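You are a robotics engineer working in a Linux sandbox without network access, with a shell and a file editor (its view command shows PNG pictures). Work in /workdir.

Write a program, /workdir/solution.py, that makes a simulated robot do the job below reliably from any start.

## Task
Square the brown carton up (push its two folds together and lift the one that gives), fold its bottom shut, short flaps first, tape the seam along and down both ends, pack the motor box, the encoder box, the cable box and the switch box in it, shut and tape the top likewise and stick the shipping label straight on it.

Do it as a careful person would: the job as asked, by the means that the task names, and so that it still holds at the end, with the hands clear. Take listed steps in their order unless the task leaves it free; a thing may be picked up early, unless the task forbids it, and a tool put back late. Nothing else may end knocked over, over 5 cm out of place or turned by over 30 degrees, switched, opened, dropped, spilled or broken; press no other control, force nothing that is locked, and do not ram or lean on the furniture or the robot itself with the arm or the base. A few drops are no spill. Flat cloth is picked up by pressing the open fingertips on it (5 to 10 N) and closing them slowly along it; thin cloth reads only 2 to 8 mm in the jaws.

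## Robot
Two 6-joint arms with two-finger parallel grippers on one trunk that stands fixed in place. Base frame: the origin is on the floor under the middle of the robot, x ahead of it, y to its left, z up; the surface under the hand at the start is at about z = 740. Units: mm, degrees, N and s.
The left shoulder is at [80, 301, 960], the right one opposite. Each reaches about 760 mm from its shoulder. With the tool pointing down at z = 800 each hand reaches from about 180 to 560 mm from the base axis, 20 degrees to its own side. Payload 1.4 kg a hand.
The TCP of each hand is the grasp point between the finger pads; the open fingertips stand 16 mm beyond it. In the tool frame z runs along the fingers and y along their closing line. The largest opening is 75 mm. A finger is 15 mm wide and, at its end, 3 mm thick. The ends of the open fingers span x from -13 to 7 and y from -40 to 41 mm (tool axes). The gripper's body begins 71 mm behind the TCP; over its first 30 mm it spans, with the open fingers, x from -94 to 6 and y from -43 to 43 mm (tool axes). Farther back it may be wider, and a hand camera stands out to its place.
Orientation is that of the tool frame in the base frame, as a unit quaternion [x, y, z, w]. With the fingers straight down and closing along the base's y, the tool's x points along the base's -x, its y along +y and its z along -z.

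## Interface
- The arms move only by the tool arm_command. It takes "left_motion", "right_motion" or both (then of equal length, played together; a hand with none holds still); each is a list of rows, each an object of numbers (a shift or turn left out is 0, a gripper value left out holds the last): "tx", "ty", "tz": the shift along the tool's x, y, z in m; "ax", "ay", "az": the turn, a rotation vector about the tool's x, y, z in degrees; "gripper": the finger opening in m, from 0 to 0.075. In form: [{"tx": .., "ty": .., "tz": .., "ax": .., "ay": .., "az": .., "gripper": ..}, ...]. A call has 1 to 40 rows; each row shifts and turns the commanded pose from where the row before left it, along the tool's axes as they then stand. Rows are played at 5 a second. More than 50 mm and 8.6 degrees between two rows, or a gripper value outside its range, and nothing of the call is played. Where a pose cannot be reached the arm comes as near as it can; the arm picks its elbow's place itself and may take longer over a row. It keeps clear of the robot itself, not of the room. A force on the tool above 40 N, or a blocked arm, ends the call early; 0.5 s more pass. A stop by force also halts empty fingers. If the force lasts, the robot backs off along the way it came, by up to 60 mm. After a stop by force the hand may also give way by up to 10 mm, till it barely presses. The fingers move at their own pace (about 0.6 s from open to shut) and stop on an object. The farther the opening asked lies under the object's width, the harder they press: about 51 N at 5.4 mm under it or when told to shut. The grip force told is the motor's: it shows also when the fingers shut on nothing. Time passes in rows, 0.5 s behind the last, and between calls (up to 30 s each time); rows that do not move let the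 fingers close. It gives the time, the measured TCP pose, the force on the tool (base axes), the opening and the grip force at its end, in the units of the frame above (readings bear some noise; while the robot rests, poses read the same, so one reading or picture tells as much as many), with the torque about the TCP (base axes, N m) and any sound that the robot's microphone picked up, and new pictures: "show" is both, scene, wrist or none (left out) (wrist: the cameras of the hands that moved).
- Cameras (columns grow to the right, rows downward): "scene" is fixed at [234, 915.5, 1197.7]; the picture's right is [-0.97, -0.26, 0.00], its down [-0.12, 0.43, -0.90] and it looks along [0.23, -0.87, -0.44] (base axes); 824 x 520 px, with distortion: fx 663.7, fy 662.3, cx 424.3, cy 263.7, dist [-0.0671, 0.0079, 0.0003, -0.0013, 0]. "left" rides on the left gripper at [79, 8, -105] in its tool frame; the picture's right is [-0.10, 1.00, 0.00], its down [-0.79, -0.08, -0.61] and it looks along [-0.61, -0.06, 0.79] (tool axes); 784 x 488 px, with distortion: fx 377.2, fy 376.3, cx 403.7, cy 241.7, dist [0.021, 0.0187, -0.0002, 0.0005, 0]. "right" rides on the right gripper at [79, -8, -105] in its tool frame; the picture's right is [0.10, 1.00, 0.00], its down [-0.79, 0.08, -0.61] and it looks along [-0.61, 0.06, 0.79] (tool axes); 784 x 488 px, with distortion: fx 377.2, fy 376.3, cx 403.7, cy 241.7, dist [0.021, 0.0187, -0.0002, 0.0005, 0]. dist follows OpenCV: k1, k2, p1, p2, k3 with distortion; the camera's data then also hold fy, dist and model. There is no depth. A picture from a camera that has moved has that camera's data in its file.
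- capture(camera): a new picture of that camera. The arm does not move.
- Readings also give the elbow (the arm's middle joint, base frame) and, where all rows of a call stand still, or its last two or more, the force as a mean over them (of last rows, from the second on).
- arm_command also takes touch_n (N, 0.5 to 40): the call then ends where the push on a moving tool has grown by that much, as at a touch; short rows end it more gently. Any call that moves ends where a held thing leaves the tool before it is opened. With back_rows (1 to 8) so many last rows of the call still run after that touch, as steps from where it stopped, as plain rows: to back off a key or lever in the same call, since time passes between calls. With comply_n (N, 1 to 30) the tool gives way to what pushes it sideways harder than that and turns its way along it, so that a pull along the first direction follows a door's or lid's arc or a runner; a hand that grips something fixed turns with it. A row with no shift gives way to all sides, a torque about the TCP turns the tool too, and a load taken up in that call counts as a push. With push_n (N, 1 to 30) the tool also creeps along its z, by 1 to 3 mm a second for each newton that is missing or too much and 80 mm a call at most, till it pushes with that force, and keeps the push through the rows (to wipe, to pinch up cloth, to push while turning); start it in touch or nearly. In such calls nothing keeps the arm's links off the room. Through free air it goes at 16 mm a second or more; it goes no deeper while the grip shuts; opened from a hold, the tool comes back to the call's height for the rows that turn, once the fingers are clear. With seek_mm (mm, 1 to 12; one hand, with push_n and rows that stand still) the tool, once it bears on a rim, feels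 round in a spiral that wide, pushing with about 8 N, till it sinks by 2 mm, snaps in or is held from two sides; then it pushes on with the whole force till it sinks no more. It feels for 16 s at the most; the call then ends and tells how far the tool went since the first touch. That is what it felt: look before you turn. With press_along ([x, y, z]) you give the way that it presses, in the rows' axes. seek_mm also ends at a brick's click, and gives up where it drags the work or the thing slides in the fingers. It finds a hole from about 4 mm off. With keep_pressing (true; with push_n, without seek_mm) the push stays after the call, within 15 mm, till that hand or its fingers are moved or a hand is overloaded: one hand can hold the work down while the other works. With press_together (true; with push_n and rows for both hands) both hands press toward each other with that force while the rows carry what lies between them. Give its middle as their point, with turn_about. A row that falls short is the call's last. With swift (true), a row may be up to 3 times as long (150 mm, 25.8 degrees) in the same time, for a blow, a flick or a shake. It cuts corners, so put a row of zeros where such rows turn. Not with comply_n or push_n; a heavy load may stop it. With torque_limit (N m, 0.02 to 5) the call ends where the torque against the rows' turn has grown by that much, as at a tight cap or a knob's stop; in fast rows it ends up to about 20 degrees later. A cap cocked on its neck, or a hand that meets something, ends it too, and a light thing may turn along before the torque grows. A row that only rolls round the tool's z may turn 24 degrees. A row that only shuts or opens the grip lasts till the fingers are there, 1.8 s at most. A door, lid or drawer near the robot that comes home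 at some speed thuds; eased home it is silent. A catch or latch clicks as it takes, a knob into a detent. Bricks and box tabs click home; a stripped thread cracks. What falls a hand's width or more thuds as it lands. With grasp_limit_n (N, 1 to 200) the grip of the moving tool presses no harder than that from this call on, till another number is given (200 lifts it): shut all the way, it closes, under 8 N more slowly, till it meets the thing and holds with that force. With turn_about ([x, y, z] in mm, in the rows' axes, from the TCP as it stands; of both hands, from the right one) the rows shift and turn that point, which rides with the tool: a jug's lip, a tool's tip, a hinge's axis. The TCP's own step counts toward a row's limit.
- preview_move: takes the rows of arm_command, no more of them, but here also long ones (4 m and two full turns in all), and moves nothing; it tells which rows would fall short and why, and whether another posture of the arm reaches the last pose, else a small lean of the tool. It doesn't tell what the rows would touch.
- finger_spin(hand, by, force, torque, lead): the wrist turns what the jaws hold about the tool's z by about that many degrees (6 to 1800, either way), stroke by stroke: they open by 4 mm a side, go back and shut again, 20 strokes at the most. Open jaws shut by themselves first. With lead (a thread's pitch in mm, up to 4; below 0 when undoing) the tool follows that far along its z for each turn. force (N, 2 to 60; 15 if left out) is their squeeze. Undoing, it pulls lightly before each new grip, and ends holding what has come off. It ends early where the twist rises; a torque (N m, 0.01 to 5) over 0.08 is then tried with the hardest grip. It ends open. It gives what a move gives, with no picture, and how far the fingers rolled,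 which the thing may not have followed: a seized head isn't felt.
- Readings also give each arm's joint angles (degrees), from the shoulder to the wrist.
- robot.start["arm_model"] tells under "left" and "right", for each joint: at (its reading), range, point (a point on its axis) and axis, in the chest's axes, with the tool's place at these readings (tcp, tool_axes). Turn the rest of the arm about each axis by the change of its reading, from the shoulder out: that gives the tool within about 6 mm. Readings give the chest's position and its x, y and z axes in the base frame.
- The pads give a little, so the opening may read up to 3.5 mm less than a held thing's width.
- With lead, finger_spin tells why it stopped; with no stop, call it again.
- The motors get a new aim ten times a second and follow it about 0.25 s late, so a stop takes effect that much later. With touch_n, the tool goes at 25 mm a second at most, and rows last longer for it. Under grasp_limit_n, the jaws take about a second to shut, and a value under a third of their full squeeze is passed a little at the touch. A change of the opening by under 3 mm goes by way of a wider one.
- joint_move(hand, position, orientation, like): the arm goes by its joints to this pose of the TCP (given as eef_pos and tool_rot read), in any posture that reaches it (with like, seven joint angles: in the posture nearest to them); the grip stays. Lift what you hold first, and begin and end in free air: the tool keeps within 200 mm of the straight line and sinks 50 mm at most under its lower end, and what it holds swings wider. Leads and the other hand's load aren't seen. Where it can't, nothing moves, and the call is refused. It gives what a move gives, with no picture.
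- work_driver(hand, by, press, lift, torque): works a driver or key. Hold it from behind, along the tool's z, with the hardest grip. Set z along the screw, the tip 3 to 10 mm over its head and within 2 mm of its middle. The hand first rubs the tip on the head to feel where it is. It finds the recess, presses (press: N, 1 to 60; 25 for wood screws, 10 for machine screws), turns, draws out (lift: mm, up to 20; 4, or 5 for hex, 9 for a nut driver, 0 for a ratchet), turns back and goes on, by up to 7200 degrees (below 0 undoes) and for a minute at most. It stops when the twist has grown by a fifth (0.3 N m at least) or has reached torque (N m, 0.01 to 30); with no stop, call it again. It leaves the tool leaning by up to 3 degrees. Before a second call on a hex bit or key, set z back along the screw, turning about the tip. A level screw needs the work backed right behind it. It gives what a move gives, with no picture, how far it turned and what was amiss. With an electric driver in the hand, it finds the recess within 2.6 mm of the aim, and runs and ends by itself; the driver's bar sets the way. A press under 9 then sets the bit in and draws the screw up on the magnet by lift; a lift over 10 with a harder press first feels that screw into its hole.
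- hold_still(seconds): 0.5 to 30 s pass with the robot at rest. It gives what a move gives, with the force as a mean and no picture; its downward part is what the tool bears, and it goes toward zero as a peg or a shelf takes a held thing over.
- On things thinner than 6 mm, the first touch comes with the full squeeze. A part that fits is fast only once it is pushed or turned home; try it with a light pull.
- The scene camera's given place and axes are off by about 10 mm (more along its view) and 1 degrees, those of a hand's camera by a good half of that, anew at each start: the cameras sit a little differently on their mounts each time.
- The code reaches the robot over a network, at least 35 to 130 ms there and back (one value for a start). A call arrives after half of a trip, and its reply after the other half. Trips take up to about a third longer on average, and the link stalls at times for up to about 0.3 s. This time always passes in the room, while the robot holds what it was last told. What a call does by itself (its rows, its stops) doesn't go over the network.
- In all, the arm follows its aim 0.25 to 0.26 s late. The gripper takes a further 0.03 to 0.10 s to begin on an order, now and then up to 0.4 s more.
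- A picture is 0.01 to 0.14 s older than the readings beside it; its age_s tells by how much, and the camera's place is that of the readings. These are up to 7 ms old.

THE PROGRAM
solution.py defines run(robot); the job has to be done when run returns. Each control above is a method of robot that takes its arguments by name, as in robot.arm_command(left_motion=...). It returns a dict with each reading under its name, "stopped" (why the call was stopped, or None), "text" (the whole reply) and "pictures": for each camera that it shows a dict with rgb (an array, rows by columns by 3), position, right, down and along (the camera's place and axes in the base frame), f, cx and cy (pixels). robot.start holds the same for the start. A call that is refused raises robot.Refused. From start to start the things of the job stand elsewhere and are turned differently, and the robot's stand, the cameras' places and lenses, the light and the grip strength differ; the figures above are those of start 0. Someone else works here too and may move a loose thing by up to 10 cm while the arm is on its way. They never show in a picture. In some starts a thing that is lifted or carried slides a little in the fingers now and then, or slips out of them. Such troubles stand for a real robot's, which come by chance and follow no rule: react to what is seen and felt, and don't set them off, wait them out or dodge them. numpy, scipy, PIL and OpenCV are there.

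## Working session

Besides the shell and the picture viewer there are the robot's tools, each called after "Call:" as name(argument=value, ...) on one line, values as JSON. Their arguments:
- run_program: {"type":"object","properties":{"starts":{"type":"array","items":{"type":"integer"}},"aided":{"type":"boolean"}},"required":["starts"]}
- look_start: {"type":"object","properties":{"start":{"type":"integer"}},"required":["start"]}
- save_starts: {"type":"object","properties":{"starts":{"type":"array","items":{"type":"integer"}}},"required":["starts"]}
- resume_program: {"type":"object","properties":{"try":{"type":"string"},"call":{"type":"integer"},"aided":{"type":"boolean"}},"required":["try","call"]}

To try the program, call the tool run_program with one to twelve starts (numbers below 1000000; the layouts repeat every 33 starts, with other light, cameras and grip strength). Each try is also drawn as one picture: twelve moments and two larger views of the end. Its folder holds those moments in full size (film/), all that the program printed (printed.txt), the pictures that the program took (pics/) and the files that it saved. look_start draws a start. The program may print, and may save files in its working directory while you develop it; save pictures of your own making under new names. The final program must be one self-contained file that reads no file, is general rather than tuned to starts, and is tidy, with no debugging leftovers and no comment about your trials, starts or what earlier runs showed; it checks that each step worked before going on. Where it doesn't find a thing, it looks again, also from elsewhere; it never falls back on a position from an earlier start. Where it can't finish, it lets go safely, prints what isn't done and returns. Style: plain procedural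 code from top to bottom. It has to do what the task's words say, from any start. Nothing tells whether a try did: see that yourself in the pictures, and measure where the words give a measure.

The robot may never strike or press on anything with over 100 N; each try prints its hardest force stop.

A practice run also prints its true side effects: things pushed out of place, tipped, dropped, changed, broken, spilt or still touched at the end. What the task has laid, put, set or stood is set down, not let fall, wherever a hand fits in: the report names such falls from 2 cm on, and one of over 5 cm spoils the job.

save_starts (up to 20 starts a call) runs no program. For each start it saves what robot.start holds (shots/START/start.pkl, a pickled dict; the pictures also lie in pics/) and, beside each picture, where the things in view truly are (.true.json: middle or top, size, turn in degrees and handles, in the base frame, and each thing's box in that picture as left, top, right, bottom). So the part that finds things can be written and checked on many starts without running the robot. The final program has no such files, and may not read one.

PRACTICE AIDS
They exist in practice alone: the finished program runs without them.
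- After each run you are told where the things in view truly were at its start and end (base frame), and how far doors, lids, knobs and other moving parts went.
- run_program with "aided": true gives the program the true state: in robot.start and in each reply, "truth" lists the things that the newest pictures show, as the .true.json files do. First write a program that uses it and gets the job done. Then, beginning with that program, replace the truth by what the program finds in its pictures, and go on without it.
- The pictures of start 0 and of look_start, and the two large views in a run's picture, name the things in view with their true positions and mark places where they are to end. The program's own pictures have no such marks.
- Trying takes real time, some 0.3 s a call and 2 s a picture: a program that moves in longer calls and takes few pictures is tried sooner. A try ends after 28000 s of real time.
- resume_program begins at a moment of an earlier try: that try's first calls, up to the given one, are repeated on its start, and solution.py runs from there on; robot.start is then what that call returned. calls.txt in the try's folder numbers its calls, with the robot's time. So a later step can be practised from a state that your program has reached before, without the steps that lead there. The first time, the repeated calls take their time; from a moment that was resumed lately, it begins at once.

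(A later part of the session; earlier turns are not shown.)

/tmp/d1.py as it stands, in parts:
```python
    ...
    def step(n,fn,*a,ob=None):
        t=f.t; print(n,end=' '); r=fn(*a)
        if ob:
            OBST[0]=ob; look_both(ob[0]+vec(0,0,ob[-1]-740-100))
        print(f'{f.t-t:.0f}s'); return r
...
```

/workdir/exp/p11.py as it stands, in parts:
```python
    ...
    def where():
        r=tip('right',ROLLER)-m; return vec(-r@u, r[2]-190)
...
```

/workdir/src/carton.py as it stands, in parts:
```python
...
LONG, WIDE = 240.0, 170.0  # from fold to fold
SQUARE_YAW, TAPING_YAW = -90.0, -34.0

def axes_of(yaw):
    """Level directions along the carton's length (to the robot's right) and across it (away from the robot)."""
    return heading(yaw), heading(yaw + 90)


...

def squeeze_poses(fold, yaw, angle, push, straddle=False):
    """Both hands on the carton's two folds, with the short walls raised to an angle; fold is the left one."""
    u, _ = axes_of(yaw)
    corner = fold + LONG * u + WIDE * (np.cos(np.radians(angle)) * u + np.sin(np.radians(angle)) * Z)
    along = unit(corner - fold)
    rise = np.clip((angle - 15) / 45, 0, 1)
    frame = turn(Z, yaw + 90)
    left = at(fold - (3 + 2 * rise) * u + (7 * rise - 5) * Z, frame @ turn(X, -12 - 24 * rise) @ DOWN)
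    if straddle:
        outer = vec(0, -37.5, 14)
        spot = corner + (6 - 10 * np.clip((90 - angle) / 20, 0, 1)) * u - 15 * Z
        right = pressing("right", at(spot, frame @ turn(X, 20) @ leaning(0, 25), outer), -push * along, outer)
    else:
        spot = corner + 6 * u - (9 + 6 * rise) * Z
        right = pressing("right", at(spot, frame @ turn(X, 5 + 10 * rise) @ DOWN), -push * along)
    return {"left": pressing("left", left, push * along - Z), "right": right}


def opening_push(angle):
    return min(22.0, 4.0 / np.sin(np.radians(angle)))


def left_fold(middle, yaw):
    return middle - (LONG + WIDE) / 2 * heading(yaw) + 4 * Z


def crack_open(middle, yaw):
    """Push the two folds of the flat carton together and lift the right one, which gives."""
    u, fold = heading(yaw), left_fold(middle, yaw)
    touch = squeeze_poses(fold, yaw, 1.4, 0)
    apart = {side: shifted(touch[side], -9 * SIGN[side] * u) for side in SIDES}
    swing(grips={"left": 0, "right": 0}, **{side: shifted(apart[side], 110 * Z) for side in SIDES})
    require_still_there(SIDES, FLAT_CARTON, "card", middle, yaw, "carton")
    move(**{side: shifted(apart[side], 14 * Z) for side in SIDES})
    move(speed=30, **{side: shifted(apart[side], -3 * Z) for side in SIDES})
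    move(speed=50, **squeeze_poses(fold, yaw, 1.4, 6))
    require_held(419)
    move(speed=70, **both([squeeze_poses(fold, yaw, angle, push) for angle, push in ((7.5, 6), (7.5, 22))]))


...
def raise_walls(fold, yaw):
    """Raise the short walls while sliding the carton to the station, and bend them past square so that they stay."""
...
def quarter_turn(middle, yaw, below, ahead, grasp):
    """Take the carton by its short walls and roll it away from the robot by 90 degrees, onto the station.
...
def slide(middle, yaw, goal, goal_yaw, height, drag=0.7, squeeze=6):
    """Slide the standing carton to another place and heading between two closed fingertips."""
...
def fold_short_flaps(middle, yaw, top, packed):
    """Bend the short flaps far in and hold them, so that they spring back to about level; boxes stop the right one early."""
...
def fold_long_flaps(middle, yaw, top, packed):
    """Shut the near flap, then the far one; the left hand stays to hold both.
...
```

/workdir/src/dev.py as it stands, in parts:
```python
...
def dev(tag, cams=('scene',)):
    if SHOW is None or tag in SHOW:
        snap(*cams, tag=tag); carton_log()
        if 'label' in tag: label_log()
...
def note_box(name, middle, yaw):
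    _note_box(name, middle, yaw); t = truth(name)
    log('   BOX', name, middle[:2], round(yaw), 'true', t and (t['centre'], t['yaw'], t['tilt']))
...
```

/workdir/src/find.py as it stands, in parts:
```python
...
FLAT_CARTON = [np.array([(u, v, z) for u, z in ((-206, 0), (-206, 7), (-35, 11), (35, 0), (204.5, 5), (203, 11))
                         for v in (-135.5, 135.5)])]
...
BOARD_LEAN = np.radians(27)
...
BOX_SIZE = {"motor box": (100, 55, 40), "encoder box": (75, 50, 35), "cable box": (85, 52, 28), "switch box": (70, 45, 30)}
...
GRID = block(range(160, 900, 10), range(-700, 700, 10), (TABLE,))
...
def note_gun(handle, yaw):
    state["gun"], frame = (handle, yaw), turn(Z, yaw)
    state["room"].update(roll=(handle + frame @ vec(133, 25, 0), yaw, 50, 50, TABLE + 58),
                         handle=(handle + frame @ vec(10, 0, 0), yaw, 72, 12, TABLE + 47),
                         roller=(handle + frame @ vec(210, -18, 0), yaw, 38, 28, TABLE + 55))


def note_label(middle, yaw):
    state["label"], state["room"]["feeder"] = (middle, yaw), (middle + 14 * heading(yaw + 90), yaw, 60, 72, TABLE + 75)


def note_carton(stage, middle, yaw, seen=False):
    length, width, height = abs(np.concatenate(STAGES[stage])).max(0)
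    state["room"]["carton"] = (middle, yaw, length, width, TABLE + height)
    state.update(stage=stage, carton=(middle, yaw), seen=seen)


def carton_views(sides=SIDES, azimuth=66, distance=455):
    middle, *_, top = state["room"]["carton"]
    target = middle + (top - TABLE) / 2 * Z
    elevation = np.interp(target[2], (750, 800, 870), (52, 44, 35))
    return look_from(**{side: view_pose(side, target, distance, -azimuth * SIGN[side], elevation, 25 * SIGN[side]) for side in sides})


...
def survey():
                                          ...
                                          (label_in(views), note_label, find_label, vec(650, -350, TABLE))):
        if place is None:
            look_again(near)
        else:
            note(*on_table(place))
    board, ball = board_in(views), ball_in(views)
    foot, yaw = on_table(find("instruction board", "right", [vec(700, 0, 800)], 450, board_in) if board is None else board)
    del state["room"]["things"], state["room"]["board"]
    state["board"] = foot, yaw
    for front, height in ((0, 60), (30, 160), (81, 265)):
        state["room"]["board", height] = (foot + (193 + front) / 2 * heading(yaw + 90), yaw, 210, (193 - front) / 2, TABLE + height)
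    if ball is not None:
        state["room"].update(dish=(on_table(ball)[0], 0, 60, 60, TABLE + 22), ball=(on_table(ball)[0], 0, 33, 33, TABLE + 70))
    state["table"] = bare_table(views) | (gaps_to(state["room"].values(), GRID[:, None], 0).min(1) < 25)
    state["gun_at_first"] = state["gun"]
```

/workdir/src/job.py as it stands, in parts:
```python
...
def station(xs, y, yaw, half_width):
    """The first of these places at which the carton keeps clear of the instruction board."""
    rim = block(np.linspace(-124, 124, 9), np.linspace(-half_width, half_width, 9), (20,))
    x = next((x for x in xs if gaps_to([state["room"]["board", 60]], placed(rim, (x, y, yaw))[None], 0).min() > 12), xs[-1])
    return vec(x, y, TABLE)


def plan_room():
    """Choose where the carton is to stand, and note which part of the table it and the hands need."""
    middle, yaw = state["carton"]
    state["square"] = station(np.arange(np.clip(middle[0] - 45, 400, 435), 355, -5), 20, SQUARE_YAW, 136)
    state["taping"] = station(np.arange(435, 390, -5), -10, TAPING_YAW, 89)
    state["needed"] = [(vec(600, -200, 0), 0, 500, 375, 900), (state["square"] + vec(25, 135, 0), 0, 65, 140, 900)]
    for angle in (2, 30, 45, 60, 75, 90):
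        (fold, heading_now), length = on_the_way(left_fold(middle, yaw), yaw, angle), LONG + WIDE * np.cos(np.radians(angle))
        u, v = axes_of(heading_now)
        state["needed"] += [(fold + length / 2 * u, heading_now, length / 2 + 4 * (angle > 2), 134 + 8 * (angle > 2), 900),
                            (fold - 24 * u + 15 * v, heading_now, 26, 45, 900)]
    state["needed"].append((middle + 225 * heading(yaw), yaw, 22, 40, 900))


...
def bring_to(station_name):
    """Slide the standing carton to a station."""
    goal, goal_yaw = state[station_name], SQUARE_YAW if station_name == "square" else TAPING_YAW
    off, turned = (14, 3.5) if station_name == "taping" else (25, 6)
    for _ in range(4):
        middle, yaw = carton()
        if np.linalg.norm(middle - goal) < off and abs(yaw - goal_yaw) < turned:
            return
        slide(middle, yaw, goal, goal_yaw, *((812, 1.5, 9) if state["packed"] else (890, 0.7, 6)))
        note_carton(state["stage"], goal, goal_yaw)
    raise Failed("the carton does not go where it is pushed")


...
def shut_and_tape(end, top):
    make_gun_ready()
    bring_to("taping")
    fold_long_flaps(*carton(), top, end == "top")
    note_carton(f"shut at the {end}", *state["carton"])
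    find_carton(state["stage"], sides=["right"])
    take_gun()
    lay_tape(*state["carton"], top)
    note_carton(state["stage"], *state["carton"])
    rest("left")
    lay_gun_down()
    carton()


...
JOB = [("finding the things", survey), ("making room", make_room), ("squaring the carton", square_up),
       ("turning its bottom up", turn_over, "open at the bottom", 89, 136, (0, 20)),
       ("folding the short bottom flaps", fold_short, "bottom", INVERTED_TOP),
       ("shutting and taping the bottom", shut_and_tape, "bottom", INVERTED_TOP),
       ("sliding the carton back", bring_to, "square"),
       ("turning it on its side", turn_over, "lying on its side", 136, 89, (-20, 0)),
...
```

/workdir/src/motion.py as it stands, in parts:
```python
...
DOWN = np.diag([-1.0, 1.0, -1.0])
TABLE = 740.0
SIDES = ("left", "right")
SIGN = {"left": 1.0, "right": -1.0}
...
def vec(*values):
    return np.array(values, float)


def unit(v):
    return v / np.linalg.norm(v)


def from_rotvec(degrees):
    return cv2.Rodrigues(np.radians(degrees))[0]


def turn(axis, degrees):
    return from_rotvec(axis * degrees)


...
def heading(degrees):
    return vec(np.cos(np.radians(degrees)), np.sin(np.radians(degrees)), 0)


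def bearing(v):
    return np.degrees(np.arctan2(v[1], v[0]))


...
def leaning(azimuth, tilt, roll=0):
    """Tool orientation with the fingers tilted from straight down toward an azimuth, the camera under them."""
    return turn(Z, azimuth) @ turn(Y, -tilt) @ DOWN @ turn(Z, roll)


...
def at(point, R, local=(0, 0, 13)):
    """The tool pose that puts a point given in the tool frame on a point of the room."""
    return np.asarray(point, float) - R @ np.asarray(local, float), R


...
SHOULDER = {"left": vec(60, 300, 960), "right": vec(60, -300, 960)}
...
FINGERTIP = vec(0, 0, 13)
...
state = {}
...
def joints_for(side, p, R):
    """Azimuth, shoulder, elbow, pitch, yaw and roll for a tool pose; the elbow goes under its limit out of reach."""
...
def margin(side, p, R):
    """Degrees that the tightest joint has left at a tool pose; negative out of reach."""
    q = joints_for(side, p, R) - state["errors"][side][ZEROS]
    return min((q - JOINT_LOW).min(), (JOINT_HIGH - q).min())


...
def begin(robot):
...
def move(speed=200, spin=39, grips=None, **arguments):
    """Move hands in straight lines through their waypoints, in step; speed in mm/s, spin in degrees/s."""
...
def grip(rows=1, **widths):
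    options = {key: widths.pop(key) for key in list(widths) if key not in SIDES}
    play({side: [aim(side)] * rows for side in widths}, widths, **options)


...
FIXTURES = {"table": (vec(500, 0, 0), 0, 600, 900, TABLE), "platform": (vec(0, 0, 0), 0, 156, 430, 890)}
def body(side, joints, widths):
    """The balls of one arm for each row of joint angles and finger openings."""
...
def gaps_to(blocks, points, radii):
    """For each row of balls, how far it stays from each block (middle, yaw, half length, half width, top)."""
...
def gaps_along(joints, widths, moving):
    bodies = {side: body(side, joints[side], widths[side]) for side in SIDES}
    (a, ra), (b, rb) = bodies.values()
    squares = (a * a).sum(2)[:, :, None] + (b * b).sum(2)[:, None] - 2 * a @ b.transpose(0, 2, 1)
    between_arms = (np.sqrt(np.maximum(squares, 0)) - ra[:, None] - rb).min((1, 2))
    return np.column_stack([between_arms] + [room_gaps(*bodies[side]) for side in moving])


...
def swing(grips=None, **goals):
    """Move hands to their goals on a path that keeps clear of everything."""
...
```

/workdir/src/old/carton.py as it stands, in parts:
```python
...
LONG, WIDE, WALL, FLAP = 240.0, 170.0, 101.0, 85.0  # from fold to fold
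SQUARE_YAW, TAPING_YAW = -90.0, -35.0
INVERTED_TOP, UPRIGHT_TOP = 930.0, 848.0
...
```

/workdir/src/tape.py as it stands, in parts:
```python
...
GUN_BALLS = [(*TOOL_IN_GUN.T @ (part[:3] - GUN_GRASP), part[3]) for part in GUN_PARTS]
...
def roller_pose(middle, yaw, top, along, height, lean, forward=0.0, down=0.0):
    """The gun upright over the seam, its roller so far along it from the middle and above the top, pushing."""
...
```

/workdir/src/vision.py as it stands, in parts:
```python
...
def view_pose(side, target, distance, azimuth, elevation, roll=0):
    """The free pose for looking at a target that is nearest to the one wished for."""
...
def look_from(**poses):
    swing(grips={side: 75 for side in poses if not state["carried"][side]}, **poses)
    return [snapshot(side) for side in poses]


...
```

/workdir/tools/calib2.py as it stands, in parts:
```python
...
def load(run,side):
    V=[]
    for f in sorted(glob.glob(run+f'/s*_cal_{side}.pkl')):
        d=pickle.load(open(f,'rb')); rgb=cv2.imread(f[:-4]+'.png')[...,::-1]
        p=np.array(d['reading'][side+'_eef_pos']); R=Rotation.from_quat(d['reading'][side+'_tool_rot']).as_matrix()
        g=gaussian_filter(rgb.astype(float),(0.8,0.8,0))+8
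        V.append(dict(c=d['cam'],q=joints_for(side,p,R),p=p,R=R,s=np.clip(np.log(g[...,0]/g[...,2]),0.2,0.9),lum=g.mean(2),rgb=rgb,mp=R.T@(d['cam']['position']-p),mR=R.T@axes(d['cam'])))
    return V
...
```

```bash
cd /workdir; cat > tools/dry.py <<'E'
"""dry run of the whole job with a fake robot and perfect perception: dry.py layout... """
import sys,pickle,numpy as np,os,json,glob,time
os.chdir('/tmp')
src=''.join(l for f in 'motion vision find carton tape boxes label job'.split() for l in open(f'/workdir/src/{f}.py') if not __import__('re').match(r'\s*dev(_[a-z]+)?\(',l))
G=globals(); exec(src,G); np.set_printoptions(precision=0,suppress=True)
class Fake:
    Refused=Exception
    def __init__(s):
        s.start=pickle.load(open('/workdir/shots/4/start.pkl','rb')); s.r=dict(s.start); s.t=0
        s.P={d:(np.array(s.r[d+'_eef_pos']),Rotation.from_quat(s.r[d+'_tool_rot']).as_matrix()) for d in SIDES}
    def out(s):
        for d in SIDES:
            p,R=s.P[d]; q=joints_for(d,p,R); sg=SIGN[d]
            s.r.update({d+'_eef_pos':list(p),d+'_tool_rot':list(Rotation.from_matrix(R).as_quat()),d+'_joint angles':[-sg*q[0],q[1],0,q[2],q[3],90+sg*q[4],-sg*q[5]]})
        s.r.update(time=round(s.t,1),stopped=None,text=''); return dict(s.r)
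    def arm_command(s,**k):
        n=0
        for d in SIDES:
            for r in k.get(d+'_motion',[]):
                p,R=s.P[d]; t=np.array([r['tx'],r['ty'],r['tz']])*1000; a=np.array([r['ax'],r['ay'],r['az']])
                if np.linalg.norm(t)>50 or np.linalg.norm(a)>8.6: print('ROW TOO LONG',d,t,a,p)
                s.P[d]=(p+R@t,R@from_rotvec(a))
                if 'gripper' in r: s.r[d+'_gripper_width']=r['gripper']*1000
            n=max(n,len(k.get(d+'_motion',[])))
        s.t+=n*0.2+0.6; return s.out()
    def hold_still(s,seconds): s.t+=seconds; return s.out()
BOARD=pickle.load(open('/tmp/board.pkl','rb'))
GUNS={0:(349,-349,14),4:(305,-389,10),6:(456,-343,7),8:(305,-439,10),10:(312,-291,13),23:(342,-458,13),27:(312,-416,5)}
_require=require
def require(c,t):
    if any(k in t for k in('reach','path','room')): _require(c,t)
def survey():
    T={}
    for f in glob.glob(f'/workdir/shots/{L}/**/*.true.json',recursive=True):
        for t in json.load(open(f))['things']: T[t['name']]=t
    P=lambda n:(vec(*T[n].get('centre',T[n].get('top'))[:2],TABLE),T[n]['yaw'])
    state.update(size=dict(BOX_SIZE),packed=[],room={})
    c,yaw=P('brown carton') if 'brown carton' in T else (vec(350,25,TABLE),-90); m=c+85*heading(yaw); note_carton('flat',m,yaw)
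    for n in BOX_SIZE: note_box(n,*P(n))
    note_label(*P('shipping label')); l=state['label'][0]
    g=GUNS.get(L,(l[0]-330,min(l[1]-35,m[1]-345),10)); note_gun(vec(g[0],g[1],TABLE),g[2]); state['gun_at_first']=state['gun']
    b=BOARD[L]; foot,by=(vec(b[0],b[1],TABLE)-96.5*heading(b[2]+90),b[2]) if L not in(6,14,15,16,17,21) else (vec(575 if L==17 else m[0]+290,m[1],TABLE),-90)
    for front,height in((0,60),(30,160),(81,265)): state['room']['board',height]=(foot+(193+front)/2*heading(by+90),by,210,(193-front)/2,TABLE+height)
    if 'white dish' in T: d=P('white dish')[0]; state['room'].update(dish=(d,0,60,60,TABLE+22),ball=(d,0,33,33,TABLE+70))
    state['table']=(GRID[:,0]>min(m[0]-180,min(P(n)[0][0] for n in BOX_SIZE)-60))&(abs(GRID[:,1]-m[1])<620)
def snapshot(side): state['robot'].t+=0.1; PICS[0]+=1; return None
def find_carton(*stages,sides=SIDES): carton_views(sides); note_carton(stages[-1],*state['carton'],seen=True)
def find(what,side,targets,distance,place_in):
    t=targets[0]; look_from(**{side:view_pose(side,t,distance,bearing(t-SHOULDER[side]),62)})
    m,y=state['gun'] if what=='tape gun' else state['label'] if what=='label' else state['room'][what][:2]; return vec(*m[:2],y)
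def locate(views,shape,colour,starts,*a): return np.mean(starts,0)
def coverage(*a): return 0
def require_still_there(*a): pass
def grasp_gun(hover,near,at_handle): swing(right=hover,grips={'right':64}); move(right=[near,at_handle]); grip(right=21)
def holds_box(): return state['box'] is not None
_sb,_db,_sg,_play,_fp=set_box_down,drag_box,shift_gun,play,free_path
def set_box_down(n,m,*a): EV.append(f'{n[0]}>{m[:2]}'); _sb(n,m,*a)
def drag_box(n,g,*a): EV.append(f'{n[0]}~{g[:2]}'); _db(n,g,*a)
def shift_gun(g,y): EV.append(f'G{g[:2]}{y}'); _sg(g,y)
def caller():
    fr=sys._getframe(2)
    while fr.f_code.co_name in('play','move','swing','grip','rest','look_from'): fr=fr.f_back
    return fr.f_code.co_name
def play(paths,*a,**k):
    for side,path in paths.items():
        m=min(margin(side,*p) for p in path)
        if m<-1: LOW[caller()+side[0].upper()]=min(LOW.get(caller()+side[0].upper(),0),round(m))
    return _play(paths,*a,**k)
def free_path(ends,widths,moving):
    t=time.process_time(); j=_fp(ends,widths,moving); g=gaps_along(j,widths,moving); t=time.process_time()-t
    N=['arms']+[s[0]+':'+str(n) for s in moving for n in {**FIXTURES,**state['room']}]
    gm=np.where([n[2:]=='carton' for n in N],99,g.min(0))
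    if gm.min()<3 or t>4: LOW['plan '+caller()]=f'{gm.min():.0f} {N[gm.argmin()]} {t:.0f}s'
    return j
JOB[0]=('s',survey)
for L in map(int,sys.argv[1:]):
    EV=[]; LOW={}; PICS=[0]; f=Fake(); begin(f); t=time.process_time(); res='ok'
    for name,step,*a in JOB:
        try: step(*a)
        except Failed as e: res=f'FAIL {name}: {e}'; break
    print(L,res,f't={f.t:.0f} pics {PICS[0]} cpu {time.process_time()-t:.0f}',state['square'][0],state['taping'][0],*EV,LOW,flush=True)
E
(timeout 550 python3 tools/dry.py $(seq 0 2 32) > /tmp/d0.txt 2>&1 &) ; timeout 550 python3 tools/dry.py $(seq 1 2 31) > /tmp/d1.txt 2>&1; sleep 20; cat /tmp/d0.txt /tmp/d1.txt | sort -n | cut -c1-330
```

```text
0 FAIL squaring the carton: the left hand cannot reach [545. 261. 866.] t=20 pics 4 cpu 0 400.0 435.0 G[ 414. -461.]54 {}
1 ok t=717 pics 53 cpu 17 360.0 395.0 G[ 355. -543.]54 e>[400. 350.] m>[450. 450.] s>[400. 350.] G[ 326. -469.]10 {'plan carton_views': "-72 r:('board', 265) 1s", 'plan lay_tape': "-55 r:('board', 265) 0s", 'plan slide': "-74 r:('board', 265) 0s"}
2 FAIL shutting and taping the bottom: the right hand cannot reach [ 561. -105.  898.] t=151 pics 14 cpu 3 400.0 435.0 G[ 416. -461.]54 s~[641.  91.] s>[300. 300.] {}
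3 FAIL shutting and taping the bottom: the right hand cannot reach [ 556. -105.  898.] t=148 pics 13 cpu 4 400.0 430.0 G[ 380. -479.]54 e>[325. 325.] c>[525. 375.] {'look_from_aboveL': -3}
4 FAIL shutting and taping the bottom: the right hand cannot reach [ 561. -105.  898.] t=144 pics 14 cpu 3 400.0 435.0 G[ 354. -463.]54 m>[400. 350.] c~[604. 295.] {}
5 FAIL shutting and taping the bottom: the right hand cannot reach [ 561. -105.  898.] t=163 pics 14 cpu 5 400.0 435.0 G[ 393. -579.]54 m>[400. 350.] s>[300. 300.] c>[400. 450.] {}
6 FAIL shutting and taping the bottom: the right hand cannot reach [ 561. -105.  898.] t=134 pics 12 cpu 2 435.0 435.0 G[ 507. -461.]54 m>[400. 350.] {'fold_short_flapsL': -4}
7 FAIL making room: there is no room for the tape gun t=4 pics 1 cpu 2 400.0 435.0 {}
8 FAIL shutting and taping the bottom: the right hand cannot reach [ 561. -105.  898.] t=163 pics 18 cpu 3 400.0 435.0 G[ 354. -513.]54 e>[475. 350.] c~[622. 140.] c~[622. 205.] c~[559. 268.] {}
9 FAIL shutting and taping the bottom: the right hand cannot reach [ 561. -105.  898.] t=133 pics 12 cpu 3 400.0 435.0 G[ 445. -520.]54 e>[475. 350.] {}
10 FAIL shutting and taping the bottom: the right hand cannot reach [ 561. -105.  898.] t=131 pics 12 cpu 2 400.0 435.0 G[ 378. -461.]54 m>[350. 350.] {}
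11 FAIL shutting and taping the bottom: the right hand cannot reach [ 561. -105.  898.] t=131 pics 12 cpu 3 400.0 435.0 G[ 364. -461.]54 m>[400. 375.] {}
12 FAIL shutting and taping the bottom: the right hand cannot reach [ 561. -105.  898.] t=142 pics 13 cpu 3 400.0 435.0 G[ 341. -464.]58 e>[400. 350.] s>[300. 325.] {}
13 FAIL shutting and taping the bottom: the right hand cannot reach [ 561. -105.  898.] t=157 pics 15 cpu 3 435.0 435.0 G[ 414. -544.]54 m>[350. 250.] s~[676.  84.] s>[525. 350.] {'fold_short_flapsL': -4}
14 FAIL shutting and taping the bottom: the right hand cannot reach [ 561. -105.  898.] t=134 pics 12 cpu 3 400.0 435.0 G[ 439. -482.]54 e>[475. 350.] {}
15 FAIL shutting and taping the bottom: the right hand cannot reach [ 561. -105.  898.] t=134 pics 12 cpu 2 400.0 435.0 G[ 428. -461.]54 e>[375. 350.] {}
16 FAIL shutting and taping the bottom: the right hand cannot reach [ 561. -105.  898.] t=119 pics 11 cpu 2 400.0 435.0 G[ 400. -461.]54 {}
17 FAIL making room: there is no room for the tape gun t=4 pics 1 cpu 2 400.0 410.0 {}
18 FAIL squaring the carton: the right hand cannot reach [ 523. -213.  854.] t=61 pics 6 cpu 2 400.0 435.0 G[ 379. -510.]54 m>[325. 325.] e>[325. 425.] {}
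19 FAIL making room: the boxes are still in the way t=130 pics 14 cpu 10 400.0 415.0 G[ 367. -529.]54 e>[400. 350.] s>[300. 325.] s>[300. 325.] s>[300. 325.] s>[300. 325.] s>[300. 325.] s>[300. 325.] s>[300. 325.] s>[300. 325.] s>[300. 325.] s>[300. 325.] s>[300. 325.] {}
20 FAIL squaring the carton: the right hand cannot reach [ 535. -293.  862.] t=44 pics 6 cpu 1 435.0 435.0 G[ 478. -524.]54 m>[400. 350.] s>[350. 250.] {}
21 FAIL shutting and taping the bottom: the right hand cannot reach [ 561. -105.  898.] t=152 pics 13 cpu 4 422.0 435.0 G[ 368. -461.]54 e>[400. 350.] c>[500. 350.] {'fold_short_flapsL': -2}
22 FAIL squaring the carton: the right hand cannot reach [ 597. -244.  752.] t=50 pics 6 cpu 1 435.0 435.0 G[ 457. -538.]54 m>[400. 350.] s>[525. 350.] {}
23 FAIL squaring the carton: the left hand cannot reach [541.  23. 752.] t=43 pics 6 cpu 1 400.0 435.0 G[ 408. -526.]54 c>[400. 350.] e>[475. 400.] {}
24 FAIL shutting and taping the bottom: the right hand cannot reach [ 561. -105.  898.] t=123 pics 11 cpu 2 400.0 435.0 G[ 346. -461.]54 {}
25 FAIL shutting and taping the bottom: the right hand cannot reach [ 561. -105.  898.] t=130 pics 12 cpu 3 400.0 435.0 G[ 360. -461.]54 s>[400. 350.] {}
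26 FAIL shutting and taping the bottom: the right hand cannot reach [ 561. -105.  898.] t=130 pics 12 cpu 2 400.0 435.0 G[ 416. -461.]54 m>[400. 350.] {}
27 FAIL shutting and taping the bottom: the right hand cannot reach [ 561. -105.  898.] t=190 pics 17 cpu 5 400.0 435.0 G[ 385. -502.]54 m>[400. 350.] c>[325. 250.] e>[400. 450.] s~[562. 165.] s>[300. 400.] {}
28 FAIL shutting and taping the bottom: the right hand cannot reach [ 561. -105.  898.] t=181 pics 16 cpu 5 400.0 435.0 G[ 314. -544.]54 s>[350. 325.] e~[329. 230.] e>[400. 425.] c>[300. 425.] {}
29 ok t=699 pics 52 cpu 16 400.0 405.0 G[ 300. -564.]54 m>[375. 350.] c>[325. 250.] G[ 231. -460.]10 {'look_from_aboveL': -3, 'plan carton_views': "-16 r:('board', 160) 1s", 'plan slide': "-18 r:('board', 160) 1s"}
30 FAIL shutting and taping the bottom: the right hand cannot reach [ 561. -105.  898.] t=154 pics 14 cpu 3 419.7812353929937 435.0 G[ 442. -512.]54 c>[400. 350.] m>[300. 325.] e>[500. 350.] {'fold_short_flapsL': -2}
31 FAIL shutting and taping the bottom: the right hand cannot reach [ 561. -105.  898.] t=146 pics 13 cpu 4 400.0 435.0 G[ 283. -538.]54 c>[475. 425.] s>[525. 325.] {}
32 FAIL shutting and taping the bottom: the right hand cannot reach [ 561. -105.  898.] t=155 pics 14 cpu 4 400.0 435.0 G[ 364. -461.]54 c>[400. 350.] m>[300. 325.] e>[500. 350.] {}
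```

```bash
cd /workdir; cat > /tmp/scan.py <<'E'
import sys; sys.argv=['x']; exec(open('/workdir/tools/dry.py').read())
L=4; PICS=[0]; LOW={}; EV=[]
begin(Fake()); survey(); state['room']={}; state['square']=vec(400,20,TABLE)
REC=[]; CMD=[]
_pr=pressing
def check_reach(*a): pass
def pressing(side,pose,push,local=FINGERTIP):
    REC.append((side,pose)); c=_pr(side,pose,push,local); CMD.append((side,c)); return c
def move(*a,**k): pass
def swing(*a,**k): pass
grip=wait=move
def require(*a): pass
def tape(m,yaw,top):
    W=-134
    for p in [(-185,40,0),(-170,-62,0),(-136,-62,0,7),(W,-30,0,7,-.5),(W,-7,0,7,-.5),(W-6,22,2),(W+9,12,4,0,8),(-10,12,10,0,8),(40,12,25,0,8),(95,12,38,0,8),(111,12,42,0,8),(125,22,46),(146,18,48),(146,-14,50),(136,-16,50,-7),(136,-64,46,-7),(138,-58,46),(165,-54,40),(195,-42,32),(230,-22,22)]: roller_pose(m,yaw,top,*p)
    u,v=axes_of(yaw); pressing('left',at(m+(top+2-TABLE)*Z-30*u+28*v,leaning(-90,55,-42)),-20*Z)
def ev(f,gun=False):
    REC.clear(); CMD.clear(); f(); o=[]
    state['carried']['right']=GUN_BALLS if gun else []
    ms={s:min(margin(s,*p) for t,p in REC if t==s) for s in SIDES}; mc=min(margin(s,*p) for s,p in CMD)
    plat=999; foot=0
    for s in SIDES:
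        J=np.array([joints_for(s,*p) for t,p in REC if t==s]); P,r=body(s,J,np.zeros(len(J)))
        plat=min(plat,gaps_to([FIXTURES['platform']],P,r).min())
        ok=(P[...,2]-r<TABLE+265)
        need=np.where(ok&(P[...,1]>-290),P[...,0]+r/np.cos(BOARD_LEAN)-(np.minimum(P[...,2],TABLE+265)-TABLE)*np.tan(BOARD_LEAN),0).max(); foot=max(foot,need)
    return f"{ms['left']:3.0f}/{ms['right']:3.0f}/{mc:3.0f} p{plat:3.0f} f{foot:3.0f}"
for top,h in((930,890),(848,812)):
    print('top',top,'| long | tape | slide')
    for yaw in(-34,-40,-48):
      for y in(-60,-10,40,90):
        for x in(375,405,435):
            m=vec(x,y,TABLE)
            print(yaw,x,y,'|',ev(lambda:fold_long_flaps(m,yaw,top,top<900)),'|',ev(lambda:tape(m,yaw,top),True),'|',ev(lambda:slide(vec(400,20,TABLE),-90,m,yaw,h)))
for x in(350,365,380,400,415,435):
    m=state['square']=vec(x,20,TABLE)
    print(x,*[ev(f)+' |' for f in(lambda:fold_short_flaps(m,-90,930,False),lambda:fold_short_flaps(m,-90,848,True),lambda:quarter_turn(m,-90,89,136,(0,20)),lambda:quarter_turn(m,-90,136,89,(-20,0)),lambda:quarter_turn(m,-90,89,54,(-30,25)),lambda:raise_walls(m+vec(0,120,4),-90))])
E
python3 /tmp/scan.py
```

```text
top 930 | long | tape | slide
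-34 375 -60 |  34/ 26/ 26 p 74 f315 |  43/ 34/ 30 p 16 f510 |  11/ 21/ 11 p 53 f514
-34 405 -60 |  32/ 26/ 26 p 92 f345 |  42/ 34/ 30 p 41 f540 |  15/ 11/ 11 p 62 f544
-34 435 -60 |  28/ 26/ 26 p 87 f375 |  41/ 33/ 29 p 69 f570 |  19/-17/  4 p 48 f552
-34 375 -10 |  37/ 33/ 33 p 74 f315 |  39/ 39/ 33 p 16 f510 |  19/ 30/ 18 p 53 f512
-34 405 -10 |  35/ 33/ 33 p 94 f345 |  38/ 40/ 36 p 41 f540 |  23/ 21/ 21 p 64 f542
-34 435 -10 |  32/ 32/ 32 p 92 f375 |  38/ 34/ 34 p 69 f570 |  27/-13/  9 p 48 f550
-34 375 40 |  37/ 39/ 37 p 74 f315 |  36/ 40/ 34 p 16 f510 |  18/ 30/ 18 p 53 f488
-34 405 40 |  36/ 38/ 36 p 94 f345 |  35/ 44/ 38 p 41 f540 |  22/ 26/ 22 p 63 f539
-34 435 40 |  34/ 37/ 34 p 91 f375 |  35/ 31/ 31 p 69 f570 |  27/-14/  9 p 48 f527
-34 375 90 |  37/ 42/ 37 p 74 f315 |  34/ 40/ 34 p 16 f510 |  17/ 30/ 17 p 53 f488
-34 405 90 |  36/ 41/ 36 p 91 f345 |  34/ 41/ 38 p 41 f540 |  21/ 19/ 19 p 60 f518
-34 435 90 |  34/ 40/ 34 p 88 f375 |  33/ 23/ 23 p 69 f570 |  26/-18/ -1 p 48 f522
-40 375 -60 |  34/ 30/ 30 p 81 f321 |  42/ 34/ 29 p 26 f495 |  22/ 30/ 21 p 62 f490
-40 405 -60 |  31/ 31/ 31 p 91 f351 |  41/ 38/ 34 p 53 f525 |  26/ 27/ 24 p 73 f520
-40 435 -60 |  25/ 31/ 25 p 85 f381 |  40/ 38/ 34 p 73 f555 |  27/ 17/ 17 p 62 f550
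-40 375 -10 |  36/ 37/ 36 p 81 f321 |  39/ 35/ 29 p 26 f495 |  23/ 30/ 23 p 62 f487
-40 405 -10 |  34/ 37/ 34 p 94 f351 |  38/ 39/ 34 p 53 f525 |  27/ 30/ 27 p 75 f517
-40 435 -10 |  30/ 37/ 30 p 91 f381 |  37/ 44/ 38 p 73 f555 |  27/ 27/ 27 p 65 f548
-40 375 40 |  36/ 42/ 36 p 81 f321 |  36/ 36/ 30 p 26 f495 |  20/ 30/ 20 p 62 f472
-40 405 40 |  35/ 41/ 35 p 95 f351 |  35/ 39/ 33 p 53 f525 |  25/ 30/ 25 p 74 f502
-40 435 40 |  32/ 41/ 32 p 92 f381 |  35/ 43/ 37 p 73 f555 |  27/ 28/ 27 p 65 f532
-40 375 90 |  35/ 45/ 35 p 81 f321 |  34/ 36/ 30 p 26 f495 |  20/ 30/ 20 p 62 f472
-40 405 90 |  34/ 44/ 34 p 92 f351 |  33/ 39/ 33 p 53 f525 |  25/ 30/ 25 p 72 f502
-40 435 90 |  32/ 43/ 32 p 89 f381 |  33/ 41/ 34 p 73 f555 |  27/ 24/ 24 p 62 f532
-48 375 -60 |  32/ 34/ 32 p 92 f328 |  42/ 30/ 24 p 44 f471 |  27/ 30/ 27 p 76 f446
-48 405 -60 |  27/ 36/ 27 p 88 f358 |  41/ 34/ 28 p 66 f501 |  27/ 30/ 27 p 76 f476
-48 435 -60 |  12/ 37/ 12 p 80 f388 |  40/ 38/ 32 p 77 f531 |  27/ 30/ 27 p 76 f506
-48 375 -10 |  34/ 40/ 34 p 93 f328 |  39/ 30/ 24 p 44 f471 |  27/ 30/ 27 p 76 f446
-48 405 -10 |  31/ 41/ 31 p 92 f358 |  38/ 34/ 28 p 66 f501 |  27/ 30/ 27 p 76 f476
-48 435 -10 |  26/ 42/ 26 p 88 f388 |  37/ 38/ 32 p 77 f531 |  27/ 30/ 27 p 76 f506
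-48 375 40 |  34/ 44/ 34 p 94 f328 |  36/ 30/ 24 p 44 f471 |  25/ 30/ 25 p 76 f446
-48 405 40 |  32/ 45/ 32 p 95 f358 |  35/ 33/ 27 p 66 f501 |  27/ 30/ 27 p 76 f476
-48 435 40 |  28/ 45/ 28 p 91 f388 |  35/ 37/ 31 p 77 f531 |  27/ 30/ 27 p 76 f506
-48 375 90 |  32/ 46/ 32 p 94 f328 |  34/ 30/ 24 p 44 f471 |  27/ 30/ 27 p 76 f446
-48 405 90 |  31/ 47/ 31 p 93 f358 |  33/ 33/ 27 p 66 f501 |  27/ 30/ 27 p 76 f476
-48 435 90 |  28/ 46/ 28 p 91 f388 |  32/ 35/ 30 p 76 f531 |  27/ 30/ 27 p 76 f506
top 848 | long | tape | slide
-34 375 -60 |  44/ 38/ 38 p 33 f404 |  43/ 28/ 27 p-19 f552 |  11/ 24/ 11 p  3 f546
-34 405 -60 |  33/ 43/ 33 p 63 f434 |  42/ 28/ 27 p-13 f582 |  15/ 24/ 15 p 10 f576
-34 435 -60 |   9/ 43/  9 p 60 f464 |  41/ 28/ 27 p 10 f612 |  19/ -6/  1 p 32 f593
-34 375 -10 |  46/ 37/ 37 p 33 f404 |  39/ 34/ 33 p-19 f552 |  10/ 24/ 10 p  3 f539
-34 405 -10 |  46/ 44/ 44 p 63 f434 |  38/ 33/ 35 p-13 f582 |  15/ 24/ 15 p 10 f569
-34 435 -10 |  38/ 48/ 38 p 75 f464 |  38/ 32/ 34 p 10 f612 |  21/ -2/ -2 p 32 f599
-34 375 40 |  37/ 40/ 33 p 33 f404 |  36/ 39/ 34 p-19 f552 |   5/ 24/  5 p  3 f531
-34 405 40 |  42/ 46/ 38 p 63 f434 |  35/ 38/ 38 p-13 f582 |  11/ 24/ 11 p 10 f562
-34 435 40 |  47/ 53/ 44 p 81 f464 |  35/ 38/ 39 p 10 f612 |  17/ -3/ -1 p 32 f590
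-34 375 90 |  30/ 44/ 26 p 33 f404 |  34/ 40/ 34 p-19 f552 |   3/ 24/  3 p  3 f528
-34 405 90 |  36/ 50/ 32 p 63 f434 |  34/ 44/ 38 p-13 f582 |   9/ 24/  9 p 10 f558
-34 435 90 |  42/ 56/ 38 p 84 f464 |  33/ 44/ 42 p 10 f612 |  15/ -8/  3 p 32 f572
-40 375 -60 |  43/ 32/ 32 p 39 f404 |  42/ 34/ 29 p-19 f536 |  18/ 24/ 18 p  3 f518
-40 405 -60 |  30/ 38/ 30 p 62 f434 |  41/ 33/ 34 p-11 f566 |  24/ 24/ 24 p 15 f548
-40 435 -60 |  -3/ 44/ -1 p 54 f464 |  40/ 32/ 34 p 13 f596 |  29/ 24/ 24 p 39 f578
-40 375 -10 |  45/ 32/ 32 p 39 f404 |  39/ 35/ 29 p-19 f536 |  12/ 24/ 12 p  3 f511
-40 405 -10 |  45/ 38/ 38 p 62 f434 |  38/ 38/ 34 p-11 f566 |  18/ 24/ 18 p 15 f541
-40 435 -10 |  35/ 45/ 35 p 73 f464 |  37/ 37/ 38 p 13 f596 |  24/ 24/ 24 p 39 f572
-40 375 40 |  37/ 35/ 33 p 39 f404 |  36/ 36/ 30 p-19 f536 |   8/ 24/  8 p  3 f511
-40 405 40 |  42/ 41/ 38 p 62 f434 |  35/ 39/ 33 p-11 f566 |  14/ 24/ 14 p 15 f541
-40 435 40 |  46/ 47/ 44 p 80 f464 |  35/ 43/ 37 p 13 f596 |  21/ 24/ 21 p 39 f571
-40 375 90 |  31/ 41/ 26 p 39 f404 |  34/ 36/ 30 p-19 f536 |   8/ 24/  8 p  3 f511
-40 405 90 |  36/ 46/ 32 p 62 f434 |  33/ 39/ 33 p-11 f566 |  14/ 24/ 14 p 15 f541
-40 435 90 |  43/ 51/ 38 p 85 f464 |  33/ 43/ 37 p 13 f596 |  21/ 24/ 21 p 39 f571
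-48 375 -60 |  41/ 26/ 26 p 25 f402 |  42/ 30/ 24 p-19 f512 |  21/ 24/ 21 p  6 f486
-48 405 -60 |  26/ 31/ 26 p 43 f432 |  41/ 34/ 28 p -3 f542 |  27/ 24/ 24 p 26 f516
-48 435 -60 |  -7/ 37/  2 p 54 f462 |  40/ 38/ 32 p 21 f572 |  34/ 24/ 24 p 52 f546
-48 375 -10 |  45/ 27/ 27 p 25 f402 |  39/ 30/ 24 p-19 f512 |  17/ 24/ 17 p  6 f486
-48 405 -10 |  44/ 33/ 33 p 43 f432 |  38/ 34/ 28 p -3 f542 |  23/ 24/ 23 p 26 f516
-48 435 -10 |  32/ 38/ 32 p 68 f462 |  37/ 38/ 32 p 21 f572 |  30/ 24/ 24 p 52 f546
-48 375 40 |  37/ 32/ 32 p 25 f402 |  36/ 30/ 24 p-19 f512 |  15/ 24/ 15 p  6 f486
-48 405 40 |  43/ 37/ 37 p 43 f432 |  35/ 33/ 27 p -3 f542 |  21/ 24/ 21 p 26 f516
-48 435 40 |  44/ 42/ 42 p 68 f462 |  35/ 37/ 31 p 21 f572 |  28/ 24/ 24 p 52 f546
-48 375 90 |  32/ 38/ 28 p 25 f402 |  34/ 30/ 24 p-19 f512 |  17/ 24/ 17 p  6 f486
-48 405 90 |  38/ 42/ 34 p 43 f432 |  33/ 33/ 27 p -3 f542 |  23/ 24/ 23 p 26 f516
-48 435 90 |  45/ 47/ 41 p 68 f462 |  33/ 36/ 30 p 21 f572 |  30/ 24/ 24 p 52 f546
350   8/ 13/  8 p 94 f289 |  27/ 31/ 27 p 92 f331 |  15/  8/  8 p 43 f423 |  13/ 11/ 11 p 37 f417 |  10/  1/  1 p 16 f457 |  52/ 32/ 33 p 38 f421 |
365   8/ 12/  8 p 93 f304 |  27/ 31/ 27 p 91 f346 |  13/ 12/ 11 p 57 f438 |  16/ 15/ 15 p 50 f432 |  14/  6/  5 p 30 f472 |  52/ 31/ 33 p 52 f436 |
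380   7/ 11/  7 p 91 f319 |  26/ 30/ 26 p 90 f361 |  10/ 15/ 10 p 72 f453 |  17/ 18/ 17 p 63 f447 |  14/ 10/  9 p 44 f487 |  52/ 29/ 31 p 67 f451 |
400   6/  9/  6 p 90 f339 |  25/ 28/ 25 p 88 f381 |   7/ 15/  7 p 73 f473 |  14/ 22/ 14 p 73 f467 |  10/ 15/ 10 p 63 f507 |  52/ 27/ 28 p 79 f472 |
415   5/  8/  5 p 88 f354 |  23/ 27/ 23 p 86 f396 |   5/ 12/  5 p 70 f488 |  12/ 20/ 12 p 70 f482 |   7/ 12/  7 p 65 f522 |  52/ 24/ 26 p 77 f487 |
435   2/  6/  2 p 85 f374 |  22/ 25/ 22 p 84 f416 |   1/  8/  1 p 66 f508 |   8/ 16/  8 p 67 f502 |   2/  7/  2 p 60 f542 |  49/ 21/ 23 p 74 f507 |
```

```bash
cd /workdir; cat > tools/ed.py <<'E'
import os; os.chdir('/workdir')
def sub(f,a,b,n=1):
    f=f'src/{f}.py'; s=open(f).read(); assert s.count(a)>=1,(f,a); assert n==0 or s.count(a)==n,(f,a,s.count(a)); open(f,'w').write(s.replace(a,b))
def cut(f,a,b,new=''):
    f=f'src/{f}.py'; s=open(f).read(); i=s.index(a); j=s.index(b,i) if b else len(s); open(f,'w').write(s[:i]+new+s[j:])
E
python3 - <<'E'
exec(open('/workdir/tools/ed.py').read())
cut('carton','def squeeze_poses','def opening_push','''def reaching(side, spot, R, axis, local=FINGERTIP):
    """The pose at a spot, leant about an axis as far as the arm's reach calls for."""
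    poses = [at(spot, turn(axis, lean) @ R, local) for lean in range(0, -41, -2)]
    return max(poses, key=lambda pose: min(margin(side, *pose), 14))


def squeeze_poses(fold, yaw, angle, push, straddle=False, gap=0.0, lift=0.0):
    """Both hands on the carton's two folds, with the short walls raised to an angle; fold is the left one."""
    u, frame, rise = heading(yaw), turn(Z, yaw + 90), np.clip((angle - 15) / 45, 0, 1)
    corner = fold + LONG * u + WIDE * (np.cos(np.radians(angle)) * u + np.sin(np.radians(angle)) * Z)
    along = unit(corner - fold)
    spot = fold - (3 + 2 * rise + gap) * u + (7 * rise - 5 + lift) * Z
    left = pressing("left", reaching("left", spot, frame @ turn(X, -12 - 24 * rise) @ DOWN, u), push * along - Z)
    if straddle:
        outer = vec(0, -37.5, 14)
        spot = corner + (6 - 10 * np.clip((90 - angle) / 20, 0, 1)) * u - 15 * Z
        return {"left": left, "right": pressing("right", at(spot, frame @ turn(X, 20) @ leaning(0, 25), outer), -push * along, outer)}
    spot = corner + (6 + gap) * u + (lift - 9 - 6 * rise) * Z
    return {"left": left, "right": pressing("right", reaching("right", spot, frame @ turn(X, 5 + 10 * rise) @ DOWN, u), -push * along)}


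''')
cut('carton','    u, fold = heading(yaw), left_fold','    move(speed=50, **squeeze_poses(fold, yaw, 1.4, 6))','''    fold = left_fold(middle, yaw)
    swing(grips={"left": 0, "right": 0}, **squeeze_poses(fold, yaw, 1.4, 0, gap=9, lift=110))
    require_still_there(SIDES, FLAT_CARTON, "card", middle, yaw, "carton")
    move(**squeeze_poses(fold, yaw, 1.4, 0, gap=9, lift=14))
    move(speed=30, **squeeze_poses(fold, yaw, 1.4, 0, gap=9, lift=-3))
''')
sub('carton','-90.0, -34.0','-90.0, -35.0')
sub('find','''    for front, height in ((0, 60), (30, 160), (81, 265)):
        state["room"]["board", height] = (foot + (193 + front) / 2 * heading(yaw + 90), yaw, 210, (193 - front) / 2, TABLE + height)
''','''    for step in range(6):
        front = 44 * step * np.tan(BOARD_LEAN)
        state["room"]["board", step] = (foot + (193 + front) / 2 * heading(yaw + 90), yaw, 210, (193 - front) / 2, TABLE + 44 * (step + 1))
''')
sub('find','''    state["board"] = foot, yaw
''','')
sub('job','state["room"]["board", 60]','state["room"]["board", 0]')
sub('job','''    state["taping"] = station(np.arange(435, 390, -5), -10, TAPING_YAW, 89)
''','''    for end, x in (("bottom", 405), ("top", 430)):
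        state[end] = station(np.arange(x, x - 35, -5), -10, TAPING_YAW, 89)
''')
sub('job','''(14, 3.5) if station_name == "taping" else (25, 6)''','''(25, 6) if station_name == "square" else (14, 3.5)''')
sub('job','bring_to("taping")','bring_to(end)')
s=open('tools/dry.py').read()
s=s.replace("""    for front,height in((0,60),(30,160),(81,265)): state['room']['board',height]=(foot+(193+front)/2*heading(by+90),by,210,(193-front)/2,TABLE+height)""","""    for k in range(6): front=44*k*np.tan(BOARD_LEAN); state['room']['board',k]=(foot+(193+front)/2*heading(by+90),by,210,(193-front)/2,TABLE+44*(k+1))""").replace("state['taping'][0]","state['top'][0]")
open('tools/dry.py','w').write(s)
E
cat > /tmp/gun.py <<'E'
import pickle,numpy as np,cv2,json
np.set_printoptions(precision=0,suppress=True); ims=[]
for s in range(33):
    c=pickle.load(open(f'/workdir/shots/{s}/start.pkl','rb'))['pictures']['scene']; rgb=c['rgb'].astype(float)+5
    A=np.column_stack([c['right'],c['down'],c['along']])
    m=((rgb[...,0]>2.2*rgb[...,1])&(rgb[...,2]>0.85*rgb[...,1])&(rgb[...,0]>45)); ys,xs=np.nonzero(m)
    d=np.column_stack([(xs-c['cx'])/c['f'],(ys-c['cy'])/c['f'],np.ones(len(xs))])@A.T; P=np.array(c['position'])+d*((772-c['position'][2])/d[:,2:])
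    P=P[(P[:,1]<-150)&(P[:,1]>-700)&(P[:,0]>100)&(P[:,0]<700)]
    print(s,len(P),(np.percentile(P[:,0],1)+60).round() if len(P) else '',np.median(P[P[:,0]<np.percentile(P[:,0],1)+100,1]).round() if len(P) else '',end=' | ')
E
python3 /tmp/gun.py; python3 tools/dry.py 0 22 23
```

```text
0 11 362.0 -303.0 | 1 2036 285.0 -410.0 | 2 0   | 3 2491 246.0 -338.0 | 4 41 463.0 -332.0 | 5 68 334.0 -485.0 | 6 49 396.0 -391.0 | 7 10 407.0 -324.0 | 8 147 373.0 -406.0 | 9 369 375.0 -427.0 | 10 89 316.0 -300.0 | 11 249 273.0 -272.0 | 12 40 383.0 -406.0 | 13 325 322.0 -515.0 | 14 13 463.0 -425.0 | 15 541 362.0 -326.0 | 16 104 341.0 -344.0 | 17 0   | 18 3041 326.0 -419.0 | 19 974 283.0 -390.0 | 20 658 401.0 -484.0 | 21 1012 309.0 -346.0 | 22 954 426.0 -432.0 | 23 19 356.0 -495.0 | 24 18 308.0 -313.0 | 25 1563 250.0 -328.0 | 26 31 371.0 -417.0 | 27 297 293.0 -370.0 | 28 1859 273.0 -470.0 | 29 4 350.0 -402.0 | 30 1245 418.0 -467.0 | 31 236 268.0 -433.0 | 32 638 333.0 -376.0 | 0 FAIL squaring the carton: the left hand cannot reach [540. 261. 862.] t=20 pics 4 cpu 0 400.0 430.0 G[ 414. -461.]54 {}
22 FAIL squaring the carton: the right hand cannot reach [ 600. -252.  862.] t=50 pics 6 cpu 1 435.0 430.0 G[ 457. -538.]54 m>[400. 350.] s>[525. 350.] {}
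23 FAIL squaring the carton: the left hand cannot reach [547.  30. 862.] t=43 pics 6 cpu 1 400.0 430.0 G[ 408. -526.]54 c>[400. 350.] e>[475. 400.] {}
```

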